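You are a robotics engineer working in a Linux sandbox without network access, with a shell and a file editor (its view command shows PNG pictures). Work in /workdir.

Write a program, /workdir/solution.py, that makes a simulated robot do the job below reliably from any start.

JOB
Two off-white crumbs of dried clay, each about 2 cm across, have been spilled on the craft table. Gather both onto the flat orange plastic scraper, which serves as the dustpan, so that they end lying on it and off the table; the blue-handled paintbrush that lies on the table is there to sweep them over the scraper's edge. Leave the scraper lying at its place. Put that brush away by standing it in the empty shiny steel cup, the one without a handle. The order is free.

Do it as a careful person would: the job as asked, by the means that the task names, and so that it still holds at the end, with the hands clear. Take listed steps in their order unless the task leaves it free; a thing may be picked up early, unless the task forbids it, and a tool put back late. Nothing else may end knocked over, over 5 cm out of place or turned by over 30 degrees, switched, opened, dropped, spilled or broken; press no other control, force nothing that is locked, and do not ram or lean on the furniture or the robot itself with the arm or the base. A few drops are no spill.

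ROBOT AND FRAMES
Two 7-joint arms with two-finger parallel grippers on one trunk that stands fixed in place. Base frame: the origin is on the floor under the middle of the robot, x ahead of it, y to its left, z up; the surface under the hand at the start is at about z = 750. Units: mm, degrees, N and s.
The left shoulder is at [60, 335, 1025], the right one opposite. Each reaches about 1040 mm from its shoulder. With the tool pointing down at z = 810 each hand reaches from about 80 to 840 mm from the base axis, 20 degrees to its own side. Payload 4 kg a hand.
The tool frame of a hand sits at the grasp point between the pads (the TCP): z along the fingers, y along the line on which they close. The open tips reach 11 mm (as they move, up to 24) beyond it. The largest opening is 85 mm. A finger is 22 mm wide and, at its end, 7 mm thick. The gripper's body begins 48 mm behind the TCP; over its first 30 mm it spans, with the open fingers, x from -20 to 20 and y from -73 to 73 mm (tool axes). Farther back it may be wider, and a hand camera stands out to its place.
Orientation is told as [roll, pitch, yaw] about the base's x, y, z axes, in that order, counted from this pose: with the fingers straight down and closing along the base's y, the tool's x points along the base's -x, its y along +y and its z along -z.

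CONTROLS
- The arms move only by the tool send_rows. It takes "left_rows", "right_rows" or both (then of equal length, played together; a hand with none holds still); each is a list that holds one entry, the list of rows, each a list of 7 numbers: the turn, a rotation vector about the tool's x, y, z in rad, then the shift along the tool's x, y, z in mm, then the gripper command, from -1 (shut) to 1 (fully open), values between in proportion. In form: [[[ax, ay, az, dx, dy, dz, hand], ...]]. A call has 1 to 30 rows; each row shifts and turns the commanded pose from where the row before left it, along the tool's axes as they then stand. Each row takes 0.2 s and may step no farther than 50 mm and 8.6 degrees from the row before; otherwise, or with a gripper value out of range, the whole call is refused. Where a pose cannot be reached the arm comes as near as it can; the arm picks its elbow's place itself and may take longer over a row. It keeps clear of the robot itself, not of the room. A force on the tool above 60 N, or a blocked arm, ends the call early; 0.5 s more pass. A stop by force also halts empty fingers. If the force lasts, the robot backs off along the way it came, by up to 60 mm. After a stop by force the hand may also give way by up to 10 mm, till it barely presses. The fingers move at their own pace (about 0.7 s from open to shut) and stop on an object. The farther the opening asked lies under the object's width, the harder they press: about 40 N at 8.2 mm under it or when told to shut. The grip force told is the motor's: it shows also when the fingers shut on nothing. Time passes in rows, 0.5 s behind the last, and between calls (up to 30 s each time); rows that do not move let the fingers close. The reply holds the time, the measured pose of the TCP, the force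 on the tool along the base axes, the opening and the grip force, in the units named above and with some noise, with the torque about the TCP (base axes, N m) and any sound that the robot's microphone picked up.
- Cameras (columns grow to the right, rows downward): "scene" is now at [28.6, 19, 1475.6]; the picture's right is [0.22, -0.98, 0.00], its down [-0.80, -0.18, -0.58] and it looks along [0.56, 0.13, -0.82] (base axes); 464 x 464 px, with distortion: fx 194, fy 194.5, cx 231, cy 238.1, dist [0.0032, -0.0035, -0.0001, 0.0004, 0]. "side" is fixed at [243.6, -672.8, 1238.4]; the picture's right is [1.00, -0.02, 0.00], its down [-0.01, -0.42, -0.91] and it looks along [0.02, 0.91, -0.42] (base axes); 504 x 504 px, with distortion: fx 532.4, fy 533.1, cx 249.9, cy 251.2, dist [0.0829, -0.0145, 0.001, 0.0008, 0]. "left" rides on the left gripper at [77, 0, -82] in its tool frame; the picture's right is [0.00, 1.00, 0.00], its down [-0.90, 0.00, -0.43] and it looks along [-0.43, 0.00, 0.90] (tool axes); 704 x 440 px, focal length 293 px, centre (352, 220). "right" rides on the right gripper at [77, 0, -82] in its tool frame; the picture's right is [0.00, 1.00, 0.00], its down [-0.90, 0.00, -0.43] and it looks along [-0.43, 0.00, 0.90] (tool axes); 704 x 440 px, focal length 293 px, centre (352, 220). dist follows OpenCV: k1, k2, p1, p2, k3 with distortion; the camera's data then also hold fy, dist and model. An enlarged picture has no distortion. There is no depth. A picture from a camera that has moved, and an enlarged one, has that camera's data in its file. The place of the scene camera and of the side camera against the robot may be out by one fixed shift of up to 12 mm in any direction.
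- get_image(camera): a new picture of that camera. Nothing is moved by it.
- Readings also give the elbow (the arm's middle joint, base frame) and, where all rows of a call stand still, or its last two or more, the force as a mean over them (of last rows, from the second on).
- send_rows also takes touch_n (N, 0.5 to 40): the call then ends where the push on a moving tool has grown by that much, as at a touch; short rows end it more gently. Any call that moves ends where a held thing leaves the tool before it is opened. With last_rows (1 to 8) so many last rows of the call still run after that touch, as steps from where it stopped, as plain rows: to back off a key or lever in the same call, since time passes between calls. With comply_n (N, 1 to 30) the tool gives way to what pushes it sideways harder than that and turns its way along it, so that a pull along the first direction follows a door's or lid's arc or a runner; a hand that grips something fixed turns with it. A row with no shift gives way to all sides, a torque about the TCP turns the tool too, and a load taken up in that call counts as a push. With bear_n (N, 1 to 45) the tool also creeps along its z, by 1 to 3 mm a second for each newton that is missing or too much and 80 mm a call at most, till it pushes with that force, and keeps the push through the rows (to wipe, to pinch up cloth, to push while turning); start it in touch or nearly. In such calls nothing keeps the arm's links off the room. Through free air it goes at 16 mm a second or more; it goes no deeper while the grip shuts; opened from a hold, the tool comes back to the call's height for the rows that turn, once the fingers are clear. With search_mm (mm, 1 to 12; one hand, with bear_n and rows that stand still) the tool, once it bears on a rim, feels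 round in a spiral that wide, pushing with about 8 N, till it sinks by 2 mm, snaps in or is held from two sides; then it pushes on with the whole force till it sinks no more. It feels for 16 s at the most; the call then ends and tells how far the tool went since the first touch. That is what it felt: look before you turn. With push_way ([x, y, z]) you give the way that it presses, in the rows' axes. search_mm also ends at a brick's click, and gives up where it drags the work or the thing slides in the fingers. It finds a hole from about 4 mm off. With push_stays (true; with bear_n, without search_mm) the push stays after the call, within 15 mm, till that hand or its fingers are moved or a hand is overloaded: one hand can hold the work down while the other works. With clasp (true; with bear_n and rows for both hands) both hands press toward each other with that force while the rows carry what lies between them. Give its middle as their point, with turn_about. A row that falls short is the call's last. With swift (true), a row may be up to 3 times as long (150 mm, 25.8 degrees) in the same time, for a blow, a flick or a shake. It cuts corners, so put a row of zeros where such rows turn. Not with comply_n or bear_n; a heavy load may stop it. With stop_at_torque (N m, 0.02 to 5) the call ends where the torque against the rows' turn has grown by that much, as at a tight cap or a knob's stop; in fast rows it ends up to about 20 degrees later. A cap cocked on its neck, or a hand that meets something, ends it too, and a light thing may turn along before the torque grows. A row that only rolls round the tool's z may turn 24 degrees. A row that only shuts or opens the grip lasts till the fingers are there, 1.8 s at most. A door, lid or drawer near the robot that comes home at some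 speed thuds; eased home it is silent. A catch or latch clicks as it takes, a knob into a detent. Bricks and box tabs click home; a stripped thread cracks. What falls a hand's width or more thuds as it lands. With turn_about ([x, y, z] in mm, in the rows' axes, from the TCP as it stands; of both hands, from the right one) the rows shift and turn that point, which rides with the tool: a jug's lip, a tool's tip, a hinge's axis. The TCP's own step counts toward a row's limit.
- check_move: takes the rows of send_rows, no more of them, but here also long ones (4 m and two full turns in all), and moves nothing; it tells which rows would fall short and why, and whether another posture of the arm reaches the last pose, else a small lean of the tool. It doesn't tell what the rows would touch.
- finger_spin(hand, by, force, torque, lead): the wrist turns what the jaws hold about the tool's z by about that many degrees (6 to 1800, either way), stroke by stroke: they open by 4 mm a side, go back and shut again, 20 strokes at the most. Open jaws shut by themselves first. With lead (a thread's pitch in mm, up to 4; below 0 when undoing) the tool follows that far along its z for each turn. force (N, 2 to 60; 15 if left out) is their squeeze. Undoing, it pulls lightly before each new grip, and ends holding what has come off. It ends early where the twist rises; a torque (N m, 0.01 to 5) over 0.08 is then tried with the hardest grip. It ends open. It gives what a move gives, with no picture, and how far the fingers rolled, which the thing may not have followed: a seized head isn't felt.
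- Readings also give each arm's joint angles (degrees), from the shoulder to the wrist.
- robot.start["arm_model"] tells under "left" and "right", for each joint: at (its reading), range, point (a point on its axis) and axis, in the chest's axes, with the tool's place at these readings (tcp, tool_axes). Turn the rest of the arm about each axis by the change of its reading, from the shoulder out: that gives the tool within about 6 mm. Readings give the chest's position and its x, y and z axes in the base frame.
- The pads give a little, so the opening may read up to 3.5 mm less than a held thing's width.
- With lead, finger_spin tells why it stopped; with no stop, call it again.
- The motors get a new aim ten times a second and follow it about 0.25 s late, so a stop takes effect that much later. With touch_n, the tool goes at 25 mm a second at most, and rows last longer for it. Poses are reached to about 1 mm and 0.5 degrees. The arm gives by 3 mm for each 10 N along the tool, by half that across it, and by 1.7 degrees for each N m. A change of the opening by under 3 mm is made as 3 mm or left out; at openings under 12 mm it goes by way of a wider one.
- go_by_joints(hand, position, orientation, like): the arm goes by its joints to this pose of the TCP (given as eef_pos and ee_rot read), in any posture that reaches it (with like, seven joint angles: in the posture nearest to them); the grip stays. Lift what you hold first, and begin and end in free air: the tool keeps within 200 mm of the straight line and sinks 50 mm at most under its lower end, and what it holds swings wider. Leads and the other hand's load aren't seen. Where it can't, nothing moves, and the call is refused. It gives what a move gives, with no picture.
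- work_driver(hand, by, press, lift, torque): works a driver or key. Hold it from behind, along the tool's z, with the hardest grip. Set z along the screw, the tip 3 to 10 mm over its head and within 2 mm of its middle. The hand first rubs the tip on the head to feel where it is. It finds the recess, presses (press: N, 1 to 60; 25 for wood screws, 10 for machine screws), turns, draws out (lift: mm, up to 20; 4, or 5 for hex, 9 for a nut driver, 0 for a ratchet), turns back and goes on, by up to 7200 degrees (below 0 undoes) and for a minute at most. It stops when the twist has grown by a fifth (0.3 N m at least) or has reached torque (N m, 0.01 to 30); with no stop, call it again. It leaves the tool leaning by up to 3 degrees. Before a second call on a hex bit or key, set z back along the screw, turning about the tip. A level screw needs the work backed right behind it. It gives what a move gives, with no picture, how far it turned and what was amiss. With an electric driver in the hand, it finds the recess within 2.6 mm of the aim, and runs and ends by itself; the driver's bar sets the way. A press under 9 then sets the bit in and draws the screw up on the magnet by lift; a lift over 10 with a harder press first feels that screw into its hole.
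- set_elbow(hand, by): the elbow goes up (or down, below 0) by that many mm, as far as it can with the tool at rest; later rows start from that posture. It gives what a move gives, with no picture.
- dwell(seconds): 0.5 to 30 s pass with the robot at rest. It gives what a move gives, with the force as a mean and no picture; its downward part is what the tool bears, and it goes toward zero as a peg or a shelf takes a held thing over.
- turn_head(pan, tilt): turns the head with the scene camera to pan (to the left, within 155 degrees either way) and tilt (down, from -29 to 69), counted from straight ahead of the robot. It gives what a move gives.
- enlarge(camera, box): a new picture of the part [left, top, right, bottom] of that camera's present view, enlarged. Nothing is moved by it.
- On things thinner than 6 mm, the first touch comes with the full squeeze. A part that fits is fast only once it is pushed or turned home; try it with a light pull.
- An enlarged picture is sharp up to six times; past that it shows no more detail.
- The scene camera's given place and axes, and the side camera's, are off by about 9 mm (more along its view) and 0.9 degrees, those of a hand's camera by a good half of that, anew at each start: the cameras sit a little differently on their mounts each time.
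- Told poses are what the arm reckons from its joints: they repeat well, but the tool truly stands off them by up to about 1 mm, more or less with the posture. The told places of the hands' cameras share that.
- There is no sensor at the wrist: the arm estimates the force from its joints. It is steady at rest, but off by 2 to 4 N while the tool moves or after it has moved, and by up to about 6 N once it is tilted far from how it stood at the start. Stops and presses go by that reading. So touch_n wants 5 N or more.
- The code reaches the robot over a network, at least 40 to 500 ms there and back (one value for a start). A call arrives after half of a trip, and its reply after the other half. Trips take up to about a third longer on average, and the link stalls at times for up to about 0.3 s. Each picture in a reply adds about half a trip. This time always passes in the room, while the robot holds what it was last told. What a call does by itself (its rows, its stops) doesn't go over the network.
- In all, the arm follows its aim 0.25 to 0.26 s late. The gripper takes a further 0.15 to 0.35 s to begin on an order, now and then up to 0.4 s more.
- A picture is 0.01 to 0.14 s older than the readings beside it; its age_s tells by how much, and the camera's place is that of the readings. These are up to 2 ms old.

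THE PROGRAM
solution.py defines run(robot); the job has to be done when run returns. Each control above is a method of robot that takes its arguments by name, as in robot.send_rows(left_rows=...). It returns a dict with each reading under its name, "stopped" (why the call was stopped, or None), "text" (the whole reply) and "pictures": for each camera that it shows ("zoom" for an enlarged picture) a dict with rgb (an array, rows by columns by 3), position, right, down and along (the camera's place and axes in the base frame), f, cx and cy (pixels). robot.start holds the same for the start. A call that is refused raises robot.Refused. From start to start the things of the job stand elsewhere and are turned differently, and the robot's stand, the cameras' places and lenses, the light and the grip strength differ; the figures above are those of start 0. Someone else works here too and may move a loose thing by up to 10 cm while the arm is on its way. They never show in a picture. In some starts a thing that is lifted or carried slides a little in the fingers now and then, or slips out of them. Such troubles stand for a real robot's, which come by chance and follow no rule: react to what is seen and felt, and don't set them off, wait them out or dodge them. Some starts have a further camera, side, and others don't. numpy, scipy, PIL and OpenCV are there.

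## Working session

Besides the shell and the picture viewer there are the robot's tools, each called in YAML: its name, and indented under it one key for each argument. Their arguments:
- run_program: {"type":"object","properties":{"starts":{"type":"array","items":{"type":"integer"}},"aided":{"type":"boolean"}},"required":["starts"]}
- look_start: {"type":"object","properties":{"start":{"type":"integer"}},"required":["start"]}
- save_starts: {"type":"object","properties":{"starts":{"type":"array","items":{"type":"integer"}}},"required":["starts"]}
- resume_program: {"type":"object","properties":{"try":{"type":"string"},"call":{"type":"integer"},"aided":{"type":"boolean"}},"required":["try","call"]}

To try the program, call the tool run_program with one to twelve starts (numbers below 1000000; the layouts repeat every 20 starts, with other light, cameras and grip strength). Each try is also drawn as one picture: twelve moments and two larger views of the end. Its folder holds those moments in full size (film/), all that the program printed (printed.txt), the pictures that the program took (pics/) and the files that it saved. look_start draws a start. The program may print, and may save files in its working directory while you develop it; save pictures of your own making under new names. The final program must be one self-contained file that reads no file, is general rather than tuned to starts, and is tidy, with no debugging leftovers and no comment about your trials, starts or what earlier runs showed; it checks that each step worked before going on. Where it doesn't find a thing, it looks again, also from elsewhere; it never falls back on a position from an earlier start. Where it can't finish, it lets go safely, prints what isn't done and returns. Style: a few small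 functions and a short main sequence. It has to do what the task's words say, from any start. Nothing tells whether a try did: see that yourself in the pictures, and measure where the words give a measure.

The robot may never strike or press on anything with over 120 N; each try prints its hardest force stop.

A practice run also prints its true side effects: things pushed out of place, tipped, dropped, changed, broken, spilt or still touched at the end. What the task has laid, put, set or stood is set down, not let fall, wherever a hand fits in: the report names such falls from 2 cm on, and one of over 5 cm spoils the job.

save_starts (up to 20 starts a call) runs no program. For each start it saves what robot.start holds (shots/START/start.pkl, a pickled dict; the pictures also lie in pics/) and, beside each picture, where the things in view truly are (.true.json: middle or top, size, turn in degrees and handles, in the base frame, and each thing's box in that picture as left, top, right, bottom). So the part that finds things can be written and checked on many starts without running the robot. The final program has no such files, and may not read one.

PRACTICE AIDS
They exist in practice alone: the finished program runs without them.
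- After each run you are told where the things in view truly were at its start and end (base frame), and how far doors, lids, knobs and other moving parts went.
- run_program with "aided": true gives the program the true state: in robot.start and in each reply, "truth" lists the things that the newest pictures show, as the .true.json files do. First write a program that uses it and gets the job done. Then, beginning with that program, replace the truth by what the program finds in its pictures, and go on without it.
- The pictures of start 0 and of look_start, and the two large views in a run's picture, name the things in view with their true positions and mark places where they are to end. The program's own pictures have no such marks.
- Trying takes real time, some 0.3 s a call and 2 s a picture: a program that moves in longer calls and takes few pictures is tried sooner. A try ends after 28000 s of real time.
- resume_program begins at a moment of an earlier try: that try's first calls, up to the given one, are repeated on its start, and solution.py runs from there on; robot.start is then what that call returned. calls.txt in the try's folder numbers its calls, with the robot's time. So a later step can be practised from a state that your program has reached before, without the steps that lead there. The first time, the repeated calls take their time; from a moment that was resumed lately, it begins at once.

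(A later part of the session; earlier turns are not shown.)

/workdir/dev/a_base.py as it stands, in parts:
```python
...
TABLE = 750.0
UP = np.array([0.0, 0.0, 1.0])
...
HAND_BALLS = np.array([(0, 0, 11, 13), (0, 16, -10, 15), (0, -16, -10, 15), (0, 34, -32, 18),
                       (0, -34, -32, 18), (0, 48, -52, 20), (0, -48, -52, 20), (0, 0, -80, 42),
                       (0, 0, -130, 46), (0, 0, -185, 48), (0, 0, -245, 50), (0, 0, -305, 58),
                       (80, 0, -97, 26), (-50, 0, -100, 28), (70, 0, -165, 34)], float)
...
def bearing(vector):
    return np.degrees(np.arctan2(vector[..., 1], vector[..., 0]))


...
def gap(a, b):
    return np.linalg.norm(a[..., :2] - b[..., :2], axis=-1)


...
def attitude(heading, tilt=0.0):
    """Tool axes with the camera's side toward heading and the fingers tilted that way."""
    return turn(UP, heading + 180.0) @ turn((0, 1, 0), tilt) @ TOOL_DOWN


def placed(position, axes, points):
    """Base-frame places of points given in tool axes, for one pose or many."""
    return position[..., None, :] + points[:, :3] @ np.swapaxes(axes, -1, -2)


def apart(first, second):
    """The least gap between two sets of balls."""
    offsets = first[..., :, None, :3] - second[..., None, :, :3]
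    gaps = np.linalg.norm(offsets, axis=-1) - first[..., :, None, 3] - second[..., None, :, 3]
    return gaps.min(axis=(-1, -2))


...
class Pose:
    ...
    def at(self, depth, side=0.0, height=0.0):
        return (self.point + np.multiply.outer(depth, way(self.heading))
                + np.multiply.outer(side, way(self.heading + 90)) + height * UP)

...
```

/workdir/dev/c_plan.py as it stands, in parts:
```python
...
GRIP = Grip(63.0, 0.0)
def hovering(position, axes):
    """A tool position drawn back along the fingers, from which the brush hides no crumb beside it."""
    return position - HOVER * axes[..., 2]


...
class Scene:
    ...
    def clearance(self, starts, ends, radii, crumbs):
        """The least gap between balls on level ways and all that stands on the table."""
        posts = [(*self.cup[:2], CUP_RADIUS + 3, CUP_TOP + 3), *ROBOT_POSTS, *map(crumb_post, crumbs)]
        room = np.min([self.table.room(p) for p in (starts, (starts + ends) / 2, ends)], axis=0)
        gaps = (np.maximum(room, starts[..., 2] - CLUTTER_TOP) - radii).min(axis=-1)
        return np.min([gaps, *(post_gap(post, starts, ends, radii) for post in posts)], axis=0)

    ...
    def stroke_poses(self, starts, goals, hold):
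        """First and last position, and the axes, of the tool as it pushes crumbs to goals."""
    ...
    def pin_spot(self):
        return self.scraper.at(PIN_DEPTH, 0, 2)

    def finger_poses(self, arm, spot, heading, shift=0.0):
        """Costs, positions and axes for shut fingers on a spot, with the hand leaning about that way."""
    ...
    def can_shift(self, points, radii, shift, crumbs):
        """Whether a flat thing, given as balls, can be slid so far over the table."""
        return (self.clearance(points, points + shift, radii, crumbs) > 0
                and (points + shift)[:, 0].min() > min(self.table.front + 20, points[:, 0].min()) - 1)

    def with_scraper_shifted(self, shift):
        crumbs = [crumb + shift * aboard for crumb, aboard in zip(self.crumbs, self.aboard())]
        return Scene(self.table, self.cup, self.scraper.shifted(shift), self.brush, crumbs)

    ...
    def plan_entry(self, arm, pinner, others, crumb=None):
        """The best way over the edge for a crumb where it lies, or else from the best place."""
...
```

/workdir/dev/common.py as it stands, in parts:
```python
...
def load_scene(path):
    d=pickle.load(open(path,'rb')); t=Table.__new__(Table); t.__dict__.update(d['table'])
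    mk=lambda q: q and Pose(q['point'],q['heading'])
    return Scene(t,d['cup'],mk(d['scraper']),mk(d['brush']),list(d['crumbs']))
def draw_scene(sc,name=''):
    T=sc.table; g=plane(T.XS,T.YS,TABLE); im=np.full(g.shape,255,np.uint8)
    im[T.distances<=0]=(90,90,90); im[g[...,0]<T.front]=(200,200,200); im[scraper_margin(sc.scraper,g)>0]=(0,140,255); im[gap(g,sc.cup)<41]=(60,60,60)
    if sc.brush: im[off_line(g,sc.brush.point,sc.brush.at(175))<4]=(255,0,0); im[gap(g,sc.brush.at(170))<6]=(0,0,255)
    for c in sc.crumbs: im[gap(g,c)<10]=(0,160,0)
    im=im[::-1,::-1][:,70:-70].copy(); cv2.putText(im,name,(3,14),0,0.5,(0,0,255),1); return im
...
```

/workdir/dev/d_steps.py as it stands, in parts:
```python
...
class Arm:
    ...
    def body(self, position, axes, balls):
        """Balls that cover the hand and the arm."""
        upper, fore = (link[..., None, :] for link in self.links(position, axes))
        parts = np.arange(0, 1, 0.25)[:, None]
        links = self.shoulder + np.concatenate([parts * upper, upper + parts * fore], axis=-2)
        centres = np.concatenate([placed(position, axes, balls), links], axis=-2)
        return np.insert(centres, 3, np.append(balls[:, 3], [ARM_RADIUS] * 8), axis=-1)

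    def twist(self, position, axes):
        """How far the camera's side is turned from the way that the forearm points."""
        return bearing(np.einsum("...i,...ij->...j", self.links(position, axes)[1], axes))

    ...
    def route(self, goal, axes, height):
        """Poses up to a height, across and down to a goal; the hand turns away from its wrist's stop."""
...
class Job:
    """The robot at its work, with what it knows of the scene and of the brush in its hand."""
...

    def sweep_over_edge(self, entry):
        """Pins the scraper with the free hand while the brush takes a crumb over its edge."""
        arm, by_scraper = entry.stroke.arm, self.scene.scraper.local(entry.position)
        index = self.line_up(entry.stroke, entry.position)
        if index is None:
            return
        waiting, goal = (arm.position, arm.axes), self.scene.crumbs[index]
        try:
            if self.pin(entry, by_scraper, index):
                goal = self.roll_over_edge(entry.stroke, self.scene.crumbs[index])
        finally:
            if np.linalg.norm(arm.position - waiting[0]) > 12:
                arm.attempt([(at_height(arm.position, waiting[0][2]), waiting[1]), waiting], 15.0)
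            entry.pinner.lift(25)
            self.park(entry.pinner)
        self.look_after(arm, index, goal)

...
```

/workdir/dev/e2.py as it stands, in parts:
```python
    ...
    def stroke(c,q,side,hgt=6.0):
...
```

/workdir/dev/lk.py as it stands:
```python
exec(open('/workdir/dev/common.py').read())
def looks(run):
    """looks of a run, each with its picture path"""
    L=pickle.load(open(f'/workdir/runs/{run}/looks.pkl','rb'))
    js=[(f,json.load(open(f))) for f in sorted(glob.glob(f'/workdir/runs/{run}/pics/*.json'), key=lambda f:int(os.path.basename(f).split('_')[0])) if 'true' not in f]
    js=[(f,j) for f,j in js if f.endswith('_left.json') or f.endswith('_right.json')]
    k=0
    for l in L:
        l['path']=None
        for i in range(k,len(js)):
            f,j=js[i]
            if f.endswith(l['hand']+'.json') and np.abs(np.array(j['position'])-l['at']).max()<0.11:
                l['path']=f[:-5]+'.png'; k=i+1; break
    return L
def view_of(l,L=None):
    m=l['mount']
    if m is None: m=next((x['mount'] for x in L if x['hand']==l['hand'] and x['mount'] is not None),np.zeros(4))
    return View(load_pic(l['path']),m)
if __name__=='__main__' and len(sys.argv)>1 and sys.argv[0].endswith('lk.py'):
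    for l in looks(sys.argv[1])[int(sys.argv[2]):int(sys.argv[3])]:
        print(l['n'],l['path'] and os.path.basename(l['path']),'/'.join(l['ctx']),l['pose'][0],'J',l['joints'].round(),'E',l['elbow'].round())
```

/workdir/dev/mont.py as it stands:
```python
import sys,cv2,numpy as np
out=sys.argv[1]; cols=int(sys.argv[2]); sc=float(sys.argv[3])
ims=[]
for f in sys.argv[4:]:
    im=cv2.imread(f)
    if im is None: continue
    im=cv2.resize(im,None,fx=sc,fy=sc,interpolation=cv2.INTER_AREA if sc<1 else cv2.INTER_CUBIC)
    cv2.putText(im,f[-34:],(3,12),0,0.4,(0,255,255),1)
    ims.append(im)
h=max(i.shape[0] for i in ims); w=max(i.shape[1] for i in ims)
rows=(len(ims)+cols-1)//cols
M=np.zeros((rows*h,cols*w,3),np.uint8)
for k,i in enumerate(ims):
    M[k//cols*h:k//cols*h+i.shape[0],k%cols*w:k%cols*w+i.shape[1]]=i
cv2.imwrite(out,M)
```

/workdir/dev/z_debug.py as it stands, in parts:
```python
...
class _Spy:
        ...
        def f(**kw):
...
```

```bash
cd /workdir && for f in runs/024_start*/log.txt; do echo "== $f"; grep -B1 "sweep_over_edge" $f | grep -v "^--" | sed -E 's/[0-9]+,-?[0-9]+>[0-9]+,-?[0-9]+ //; s/ m[0-9]+,[0-9]+//; s/sweep_over_edge/EDGE/' | cut -c1-130; done | awk '/EDGE/{print} /==/{print}'
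```

```text
== runs/024_start120/log.txt
104 #61 EDGE c215 l s-1 r0 !! the right arm cannot get to a pose
120 #70 EDGE c223 l s-1 r0 !! the right arm cannot get to a pose
196 #120 EDGE c102 r s-1 r0  (25,19) (241,135) | T (23,17 t87) (241,132) S354,-140,58
266 #175 EDGE c138 r s-1 r0  (18,2) (240,137) | T (17,0 t127) (239,136) S354,-141,57
354 #244 EDGE c141 r s-1 r0  (40,-1) (15,-2) | T (42,-2 t127) (15,-2) S355,-141,57
== runs/024_start122/log.txt
133 #73 EDGE c59 l s-1 r0  (-251,299) (19,8) | T (17,6 t144) (-253,301) S381,-282,-41
240 #160 EDGE c59 l s-1 r0  (20,-4) (44,-1) | T (44,-1 t128) (20,-5 t127) S382,-283,-41
== runs/024_start125/log.txt
147 #71 EDGE c57 r s1 r0  (17,-3) (58,108) | T (14,-2 t153) (59,110) S343,-42,161
249 #136 EDGE c48 r s1 r0  (48,0) (14,2) | T (43,1 t144) (12,2 t153) S343,-42,161
== runs/024_start130/log.txt
158 #78 EDGE c167 r s-1 r0 !! the left arm cannot get to a pose
180 #87 EDGE c181 r s-1 r0 !! the left arm cannot get to a pose
204 #96 EDGE c272 r s-1 r0 !! the left arm cannot get to a pose
227 #105 EDGE c262 r s-1 r0 !! the left arm cannot get to a pose
250 #114 EDGE c263 r s-1 r0 !! the left arm cannot get to a pose
272 #123 EDGE c270 r s-1 r0 !! the left arm cannot get to a pose
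359 #167 EDGE c71 l s1 r0  (14,-5) (264,67) | T (13,-3 t144) (263,67) S271,-130,-103
498 #252 EDGE c68 l s1 r-18  (42,3) (17,1) | T (41,2 t142) (17,-0 t144) S272,-130,-103
== runs/024_start131/log.txt
118 #57 EDGE c343 r s1 r0  (22,2) (15,-106) | T (20,3 t144) (18,-114) S506,-216,3
224 #134 EDGE c211 r s1 r-18  (40,-1) (-18,-14) | T (40,-3 t144) (-17,-15 t144) S506,-216,3
297 #186 EDGE c225 r s1 r-18  (41,-2) (10,10) | T (41,-2 t144) (8,11 t145) S507,-217,4
== runs/024_start133/log.txt
108 #54 EDGE c51 r s-1 r0  (290,-109) (-19,-1) | T (288,-110) (-17,1) S357,-124,114
157 #93 EDGE c53 r s-1 r0  (290,-109) (11,-2) | T (287,-109) (11,-2 t144) S357,-123,114
263 #176 EDGE c49 r s-1 r0  (15,4) (42,0) | T (14,4) (41,-0 t144) S357,-124,113
== runs/024_start134/log.txt
105 #54 EDGE c74 r s-1 r18  (214,201) (14,-2) | T (213,203) (12,-1 t148) S530,-231,88
202 #136 EDGE c65 r s-1 r0  (39,-34) (41,1) | T (40,-33) (39,1 t153) S531,-232,88
== runs/024_start135/log.txt
108 #65 EDGE c88 l s1 r-35  (-339,-15) (-22,6) | T (-339,-16) (-18,4) S507,-402,-70
134 #83 EDGE c82 l s1 r-35  (-339,-15) (-18,5) | T (-340,-16) (-15,3) S507,-403,-70
188 #122 EDGE c82 l s1 r-35  (-339,-15) (-22,8) | T (-340,-16) (-21,7) S507,-403,-70
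256 #177 EDGE c86 l s1 r-35  (-341,-16) (-13,2) | T (-342,-17) (-9,1) S508,-404,-70
308 #216 EDGE c84 l s1 r-35  (-340,-16) (-17,5) | T (-342,-17) (-15,4) S509,-404,-70
359 #255 EDGE c82 l s1 r-35  (-341,-16) (12,4) | T (-343,-17) (10,5 t153) S509,-405,-70
463 #334 EDGE c84 l s1 r-35  (-21,0) (41,-0) | T (-18,-0) (41,1 t153) S510,-405,-70
517 #373 EDGE c98 l s1 r-35  (-22,1) (42,-0) | T (-19,-0) (40,1 t153) S511,-406,-70
572 #412 EDGE c95 l s1 r-35  (10,-6) (47,-1) | T (3,-3 t91) (41,-0 t153) S513,-406,-70
628 #451 EDGE c149 l s1 r-35  (4,-4) (42,-0) | T (3,-3 t91) (41,-0 t153) S513,-406,-70
== runs/024_start136/log.txt
199 #130 EDGE c134 r s-1 r0  (14,2) (272,124) | T (14,1 t144) (273,125) S491,-54,171
319 #220 EDGE c91 r s-1 r0  (47,3) (10,-0) | T (45,1 t144) (11,-1 t144) S492,-54,171
== runs/024_start137/log.txt
126 #54 EDGE c173 r s1 r-35  (-19,6) (-162,-186) | T (-17,5) (-160,-187) S501,-49,-7
191 #93 EDGE c220 r s1 r-35  (20,1) (-162,-187) | T (21,2 t145) (-161,-187) S502,-49,-7
326 #165 EDGE c243 r s1 r-35  (42,-0) (15,-4) | T (40,-2 t145) (14,-2 t144) S503,-50,-7
== runs/024_start138/log.txt
126 #65 EDGE c74 r s-1 r18  (-141,-158) (17,4) | T (-144,-162) (15,3 t144) S387,-203,162
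216 #131 EDGE c74 r s1 r0  (18,3) (41,-0) | T (16,5 t153) (42,-1 t148) S387,-203,162
== runs/024_start139/log.txt
143 #81 EDGE c45 r s-1 r0  (276,-358) (12,-3) | T (274,-361) (12,-3 t144) S308,-187,123
283 #179 EDGE c49 r s-1 r0  (65,-123) (17,-1) | T (64,-122) (15,0 t73) S309,-187,123
356 #232 EDGE c52 r s-1 r0  (21,5) (45,-1) | T (19,3 t153) (46,-1) S308,-187,122
```

```bash
cd /workdir && cat > dev/t21.py <<'EOF'
exec(open('dev/common.py').read())
ims=[draw_scene(load_scene(f),f[5:17]) for f in ('runs/024_start134/scene.pkl','runs/024_start134/noplan.pkl','runs/024_start136/scene.pkl')]
cv2.imwrite('pics/t21.png',np.hstack(ims))
EOF
python dev/t21.py; cat dev/fail.py; grep -c . runs/024*/log.txt; grep -h '!!' runs/024*/log.txt | cut -d'!' -f3 | sort | uniq -c
```

```text
# crops of the looks given as run:n with detections; args run:n[,n..]
exec(open('/workdir/dev/lk.py').read())
out=[]
for a in sys.argv[1:]:
    run,ns=a.split(':'); L=looks(run)
    for n in map(int,ns.split(',')):
        l=[x for x in L if x['n']<=n][-1]; view=view_of(l,L); im=cv2.imread(l['path'])
        found=see_crumbs(view,lambda g:g[...,0]>l['front']+2,0.5)
        T=[np.array(l['truth'][k]['centre']) for k in('clay crumb20','clay crumb17') if k in l['truth']]
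        for s,p in found:
            u=view.pixel(p).astype(int); cv2.putText(im,'%.1f'%s,(int(u[0])-10,int(u[1])+4),0,.4,(0,0,255),1)
        for c in l['crumbs']: u=view.pixel(at_height(c,757.)).astype(int); cv2.circle(im,(int(u[0]),int(u[1])),26,(0,200,0),1)
        im=im[40:290,190:510].copy(); cv2.putText(im,'%s #%d %s'%(run[4:],l['n'],l['ctx'][-1][:12]),(2,12),0,.42,(255,0,0),1); out.append(im)
while len(out)%4: out.append(out[0]*0)
cv2.imwrite('/workdir/dev/m1.png',np.vstack([np.hstack(out[i:i+4]) for i in range(0,len(out),4)]))
runs/024_start120/log.txt:27
runs/024_start122/log.txt:20
runs/024_start125/log.txt:16
runs/024_start130/log.txt:31
runs/024_start131/log.txt:22
runs/024_start133/log.txt:19
runs/024_start134/log.txt:49
runs/024_start135/log.txt:48
runs/024_start136/log.txt:35
runs/024_start137/log.txt:19
runs/024_start138/log.txt:16
runs/024_start139/log.txt:29
      2  a crumb or the scraper is not where it was
      6  the left arm cannot get to a pose
      2  the right arm cannot get to a pose
      7  there is no clear way from a crumb to the scraper
```

View /workdir/pics/t21.png

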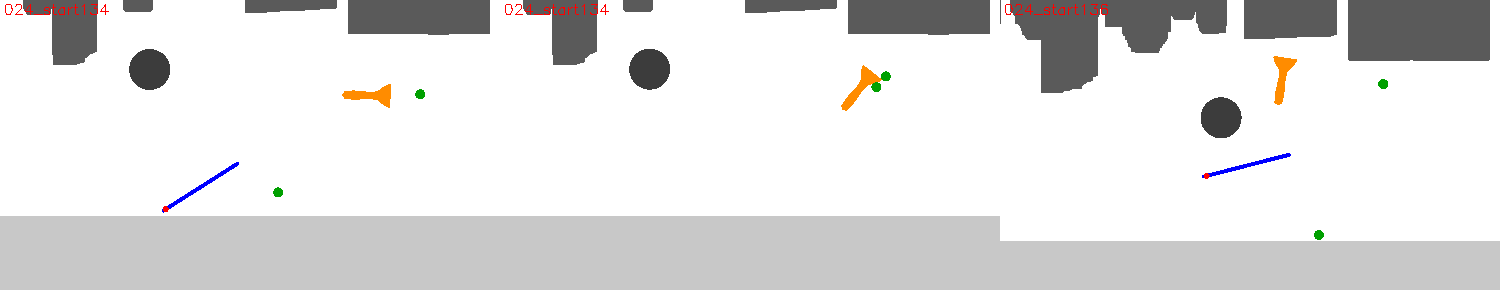

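```bash
cd /workdir && for n in 135 139 130; do echo == $n; sed -E 's/ m[0-9]+,[0-9]+//; s/sweep_over_edge/EDGE/' runs/024_start$n/log.txt | grep -v "lay_down\|pick_up" | cut -c1-175; done
```

```text
== 135
 36 #13 survey True (-345,-18) (-115,-132) | T (-339,-16) (-112,-132) S507,-402,-70
 76 #35 sweep l 332,-298>378,-288 s-1 r0  (-345,-18) (-120,-136) | T (-339,-16) (-112,-132) S507,-402,-70
 83 #43 sweep l 327,-296>378,-288 s-1 r0  (-345,-18) (-114,-87) | T (-339,-16) (-106,-83) S507,-402,-70
 87 #46 sweep l 375,-284>450,-324 s-1 r30  (-345,-18) (-115,-92) | T (-339,-16) (-106,-83) S507,-402,-70
 94 #54 sweep l 370,-284>450,-324 s-1 r30  (-345,-18) (-57,-36) | T (-339,-16) (-47,-27) S507,-402,-70
101 #62 sweep l 443,-320>488,-341 s-1 r30  (-336,-18) (-19,-0) | T (-339,-16) (-18,4) S507,-402,-70
108 #65 EDGE c88 l 481,-338>493,-371 s1 r-35  (-339,-15) (-22,6) | T (-339,-16) (-18,4) S507,-402,-70
134 #83 EDGE c82 l 488,-334>495,-373 s1 r-35  (-339,-15) (-18,5) | T (-340,-16) (-15,3) S507,-403,-70
188 #122 EDGE c82 l 488,-338>495,-373 s1 r-35  (-339,-15) (-22,8) | T (-340,-16) (-21,7) S507,-403,-70
221 #151 sweep l 490,-334>486,-288 s-1 r-30  (-340,-15) (-67,20) | T (-340,-16) (-65,19) S507,-403,-70
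228 #159 sweep l 487,-288>484,-337 s1 r-30  (-339,-15) (-26,2) | T (-340,-16) (-25,1) S507,-403,-70
256 #177 EDGE c86 l 483,-332>496,-373 s1 r-35  (-341,-16) (-13,2) | T (-342,-17) (-9,1) S508,-404,-70
308 #216 EDGE c84 l 489,-346>497,-374 s1 r-35  (-340,-16) (-17,5) | T (-342,-17) (-15,4) S509,-404,-70
359 #255 EDGE c82 l 491,-341>497,-374 s1 r-35  (-341,-16) (12,4) | T (-343,-17) (10,5 t153) S509,-405,-70
392 #284 sweep l 500,-369>506,-397 s1 r-30  (-341,-19) (43,-1) | T (-343,-17) (40,1 t153) S509,-405,-70
405 #292 sweep l 362,-43>414,-144 s1 r0  (-229,-3) (43,-1) | T (-229,-1) (40,1 t153) S509,-405,-70
417 #300 sweep l 414,-144>486,-216 s-1 r0  (-141,42) (43,-1) | T (-140,46) (40,1 t153) S509,-405,-70
430 #308 sweep l 486,-211>486,-288 s1 r-30  (-72,16) (42,-2) | T (-71,16) (40,1 t153) S509,-405,-70
437 #316 sweep l 484,-285>486,-338 s1 r-30  (-24,3) (44,-1) | T (-23,3) (40,1 t153) S509,-405,-70
463 #334 EDGE c84 l 488,-335>498,-374 s1 r-35  (-21,0) (41,-0) | T (-18,-0) (41,1 t153) S510,-405,-70
517 #373 EDGE c98 l 487,-340>500,-375 s1 r-35  (-22,1) (42,-0) | T (-19,-0) (40,1 t153) S511,-406,-70
572 #412 EDGE c95 l 488,-338>501,-376 s1 r-35  (10,-6) (47,-1) | T (3,-3 t91) (41,-0 t153) S513,-406,-70
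580 #417 look_for [0, 1]  (-1,-2) (39,2) | T (3,-3 t91) (41,-0 t153) S513,-406,-70
628 #451 EDGE c149 l 495,-361>503,-377 s1 r-35  (4,-4) (42,-0) | T (3,-3 t91) (41,-0 t153) S513,-406,-70
635 #459 sweep l 493,-365>496,-374 s1 r-30  (22,-8) (43,0) | T (20,-6 t153) (41,-0 t153) S513,-406,-70
679 #490 sweep r 496,-384>504,-384 s1 r0  (26,4) (44,1) | T (23,4 t161) (41,-0 t153) S513,-406,-70
681 #493 look_for [0, 1]  (23,4) (41,1) | T (23,4 t161) (41,-0 t153) S513,-406,-70
715 #511 stand_brush r True 
722 #515 end; elbow off 125
== 139
 39 #13 survey True (278,-356) (309,-105) | T (275,-360) (309,-112) S309,-187,123
 72 #31 sweep r 255,89>332,0 s1 r0  (278,-356) (308,-110) | T (275,-360) (309,-112) S309,-187,123
 81 #39 sweep r 260,91>332,0 s1 r0  (278,-356) (195,-123) | T (275,-360) (195,-123) S309,-187,123
 91 #47 sweep r 331,2>368,-108 s1 r0  (278,-356) (83,-95) | T (275,-360) (85,-93) S309,-187,123
100 #55 sweep r 367,-107>386,-223 s1 r0  (280,-354) (-24,-49) | T (275,-360) (-24,-49) S309,-187,123
109 #63 sweep r 388,-222>345,-246 s1 r0  (277,-356) (-25,-0) | T (275,-360) (-22,-1) S309,-187,123
143 #81 EDGE c45 r 347,-248>324,-212 s-1 r0  (276,-358) (12,-3) | T (274,-361) (12,-3 t144) S308,-187,123
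176 #110 sweep r 330,-215>309,-190 s-1 r0  (278,-356) (45,1) | T (274,-361) (43,1 t163) S308,-187,123
193 #121 sweep r 484,197>404,216 s-1 r-30  (337,-299) (45,1) | T (335,-299) (43,1 t163) S308,-187,123
206 #129 sweep r 403,216>404,108 s1 r0  (246,-240) (45,1) | T (245,-241) (43,1 t163) S308,-187,123
215 #137 sweep r 402,108>404,0 s1 r0  (155,-182) (45,1) | T (154,-182) (43,1 t163) S308,-187,123
224 #145 sweep r 403,0>404,-108 s1 r0  (64,-123) (44,8) | T (64,-123) (43,1 t163) S308,-187,123
235 #153 sweep r 303,-195>260,-288 s1 r-30  (61,-124) (-9,95) | T (64,-123) (-9,91 t110) S308,-187,123
249 #161 sweep r 259,-287>345,-245 s1 r30  (68,-122) (-20,0) | T (64,-123) (-20,1 t127) S308,-187,123
283 #179 EDGE c49 r 342,-245>323,-213 s-1 r0  (65,-123) (17,-1) | T (64,-122) (15,0 t73) S309,-187,123
290 #187 sweep r 324,-213>311,-193 s-1 r0  (63,-123) (40,-6) | T (64,-122) (40,-6) S309,-187,123
298 #195 sweep r 317,-190>308,-188 s-1 r0  (65,-122) (47,-1) | T (64,-122) (46,0) S309,-187,123
315 #206 look_for [0]  (-27,-49) (46,-0) | T (-27,-49) (46,0) S309,-187,123
315 #206 sweep r 402,-108>388,-224 s-1 r0  (-27,-49) (46,-0) | T (-27,-49) (46,0) S309,-187,123
324 #214 sweep r 390,-223>346,-245 s-1 r0  (-21,1) (47,-1) | T (-23,1) (46,0) S309,-187,123
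356 #232 EDGE c52 r 345,-246>325,-213 s-1 r0  (21,5) (45,-1) | T (19,3 t153) (46,-1) S308,-187,122
359 #235 look_for [0, 1]  (19,5) (46,-0) | T (19,3 t153) (46,-1) S308,-187,122
409 #270 stand_brush r True 
417 #274 end; elbow off 171
== 130
 42 #13 survey True (-201,27) (263,70) | T (-201,29) (263,70) S272,-129,-104
135 #64 sweep r 358,106>320,0 s1 r0  (-88,15) (263,70) | T (-88,15) (263,70) S272,-129,-104
145 #72 sweep r 318,0>288,-61 s1 r0  (-20,-0) (263,71) | T (-20,-1) (263,70) S272,-129,-104
158 #78 EDGE c167 r 287,-61>278,-98 s-1 r0 !! the left arm cannot get to a pose
180 #87 EDGE c181 r 287,-60>279,-97 s-1 r0 !! the left arm cannot get to a pose
204 #96 EDGE c272 r 287,-60>279,-97 s-1 r0 !! the left arm cannot get to a pose
227 #105 EDGE c262 r 287,-60>279,-97 s-1 r0 !! the left arm cannot get to a pose
250 #114 EDGE c263 r 287,-60>279,-97 s-1 r0 !! the left arm cannot get to a pose
272 #123 EDGE c270 r 287,-60>279,-97 s-1 r0 !! the left arm cannot get to a pose
359 #167 EDGE c71 l 287,-60>279,-97 s1 r0  (14,-5) (264,67) | T (13,-3 t144) (263,67) S271,-130,-103
402 #196 sweep l 274,-94>272,-123 s1 r0  (42,2) (263,68) | T (41,3 t142) (263,67) S271,-130,-103
416 #204 sweep l 287,-354>356,-252 s-1 r-30  (42,2) (148,115) | T (41,3 t142) (150,113) S271,-130,-103
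429 #212 sweep l 359,-253>356,-180 s-1 r0  (39,-4) (80,93) | T (41,3 t142) (80,91) S271,-130,-103
432 #215 sweep l 268,-119>272,-122 s1 r0  (43,3) (76,90) | T (41,3 t142) (80,91) S271,-130,-103
452 #226 look_for [1]  (41,1) (-23,51) | T (41,3 t142) (-23,52) S271,-130,-103
452 #226 sweep l 349,-179>333,-70 s1 r0  (41,1) (-23,51) | T (41,3 t142) (-23,52) S271,-130,-103
464 #234 sweep l 338,-75>288,-64 s1 r0  (44,-0) (-25,6) | T (41,3 t142) (-28,5) S271,-130,-103
498 #252 EDGE c68 l 294,-60>280,-100 s1 r-18  (42,3) (17,1) | T (41,2 t142) (17,-0 t144) S272,-130,-103
541 #281 sweep l 276,-124>273,-120 s1 r0  (39,-1) (15,2) | T (40,1 t145) (17,-0 t144) S272,-130,-103
544 #284 look_for [0, 1]  (40,-1) (16,0) | T (40,1 t145) (17,-0 t144) S272,-130,-103
576 #298 stand_brush l True 
586 #302 end; elbow off 203
```

```bash
cd /workdir
cat > dev/t22.py <<'EOF'
exec(open('dev/common.py').read())
job=Job(FakeRobot); L,R=job.arms
sc=load_scene('runs/024_start136/scene.pkl'); home=sc.scraper
sc=sc.with_scraper_shifted(np.array([-67.,11,0])); sc.crumbs=[sc.scraper.at(44,1,7),sc.scraper.at(10,-1,7)]
shift=home.at(48)-sc.scraper.at(48)
depths, sides = np.array([(6.0, 12), (6, -12), (25, 0), (45, 0), (65, 0), (88, 0)]).T
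print('can',sc.can_shift(sc.scraper.at(depths,sides),12.0,shift,[]))
for a in job.arms:
    print(a.name,[len(sc.finger_poses(a,sc.pin_spot(),sc.scraper.heading,shift*k)[0]) for k in (0,.5,.8,1)])
    keep=sc.crumbs; sc.crumbs=[]
    print(a.name,[len(sc.finger_poses(a,sc.pin_spot(),sc.scraper.heading,shift*k)[0]) for k in (0,.5,.8,1)]); sc.crumbs=keep
EOF
python dev/t22.py; python dev/mont.py pics/m.png 2 1 runs/024_start134/pics/000_scene.png $(ls runs/024_start134/pics/*right.png | sed -n 3p)
```

```text
can True
left [136, 0, 0, 0]
left [136, 119, 107, 106]
right [137, 0, 0, 0]
right [137, 102, 99, 99]
```

View /workdir/pics/m.png

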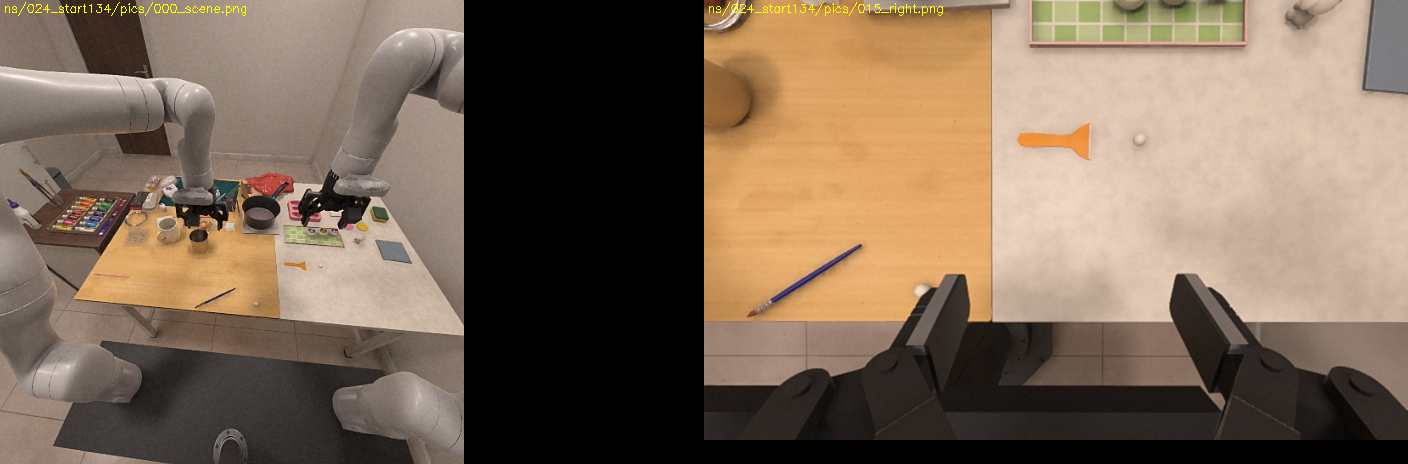

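```bash
cd /workdir && grep -c CHK runs/024_start1{20,30}/log.txt; cat > dev/t23.py <<'EOF'
exec(open('dev/common.py').read())
for run,arm_name in (('130','right'),('120','left')):
    job=Job(FakeRobot); L,R=job.arms
    sc=job.scene=load_scene(f'runs/024_start{run}/scene.pkl'); arm=L if arm_name=='left' else R; pinner=arm.partner
    i=int(np.argmin(gap(np.array(sc.crumbs),sc.scraper.point))); sc.crumbs[i]=sc.scraper.at(-20,0,7)
    e=sc.plan_entry(arm,pinner,[sc.crumbs[1-i]],sc.crumbs[i]); job.holder,job.grip=arm,GRIP
    first,last,axes=sc.stroke_poses(*e.stroke[1:]); arm.position,arm.axes=hovering(first,axes),axes
    pinner.position,pinner.axes=np.array([340,640.*pinner.side,1025]),attitude(20.*pinner.side)
    pinner.reply={**pinner.reply,pinner.name+'_joint angles':[0]*6+[-pinner.side*pinner.twist(pinner.position,pinner.axes)]}
    print(run,e.cost,e.stroke.hold,e.position,e.axes[:,2],bearing(e.axes[:,0]),sc.scraper.point,sc.scraper.heading,sc.cup)
    for h in (155,215,290):
        path=pinner.route(e.position+25*UP,e.axes,TABLE+h); P,A=map(np.array,zip(*path)); pts=placed(P,A,HAND_BALLS)
        print(h,apart(pinner.body(P,A,HAND_BALLS),arm.body(arm.position,arm.axes,GRIP.balls)).round())
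        print('  ',sc.clearance(pts,np.vstack([pts[1:],pts[-1:]]),HAND_BALLS[:,3],sc.crumbs).round())
EOF
python dev/t23.py
```

```text
runs/024_start120/log.txt:0
runs/024_start130/log.txt:0
130 162.47266863046417 [-1.  0. 21.] [ 256.1 -164.5  777.7] [ 0.6 -0.1 -0.8] -176.4425361099462 [282.8 -82.4 750. ] 256.0 [485.5 199.4 840. ]
155 [308. 308. 308. 308. 308. 308. 308. 308. 308. 292. 253. 214. 176. 140. 104.  71.  42.  18.   1. -12. -24. -27. -22. -38. -41. -43. -30. -29. -13.   7.  27.  34.  38.  47.]
   [126. 122. 118. 114. 110. 119. 129. 139. 128. 120. 115. 113. 113. 114. 117. 118. 116. 120. 111.  91.  74.  59.  47.  38.  32.  28.  25.  25.  25.  25.  27.  27.  27.  27.]
215 [308. 308. 308. 308. 308. 308. 308. 308. 308. 294. 255. 216. 178. 141. 105.  72.  41.  15.  -5. -14. -15. -26. -29. -38. -38. -37. -36. -24.  -6.  15.  14.  20.  36.  36.  47.]
   [126. 124. 122. 120. 118. 119. 133. 139. 128. 120. 115. 113. 113. 114. 117. 123. 131. 132. 111.  91.  74.  59.  47.  38.  32.  28.  25.  25.  25.  25.  27.  27.  27.  27.  27.]
290 [308. 308. 308. 308. 308. 308. 308. 308. 308. 308. 299. 260. 222. 185. 149. 115.  82.  53.  29.   8. -11. -20. -20. -27. -49. -52. -44. -53. -59. -50. -33. -12.   5.  14.  21.  36.  36.  47.]
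   [126. 141. 141. 141. 141. 141. 141. 145. 139. 128. 120. 115. 113. 113. 114. 117. 123. 131. 132. 111.  91.  74.  59.  47.  38.  32.  28.  25.  25.  25.  25.  27.  27.  27.  27.  27.  27.  27.]
120 168.61628213364435 [-1.  0. 21.] [ 376.3 -111.8  777.1] [-0.5  0.3 -0.8] -29.008607283645215 [ 323.7 -178.4  750. ] 56.3 [475.4 197.4 840. ]
155 [138. 136. 134. 132. 129. 121.  84.  48.  15. -10. -18. -28. -11.  26.  31.  19.   7.]
   [126. 117. 108. 109. 126. 134. 137. 122. 108. 100. 100.  98.  94.  83.  58.  58.  48.]
215 [138. 136. 134. 132. 130. 128.  95.  61.  26. -12. -26.  -9.   8.  27.  24.  33.  22.   7.]
   [126. 121. 117. 112. 131. 150. 165. 155. 144. 134. 124. 113. 102.  94.  94.  62.  58.  48.]
290 [138. 138. 136. 135. 134. 132. 127.  95.  67.  36.  11.  -3.  -0.   1.  15.  21.  26.  24.  34.  21.   7.]
   [126. 141. 141. 141. 141. 151. 173. 175. 178. 186. 186. 182. 176. 173. 166. 127.  94.  94.  59.  58.  48.]
```

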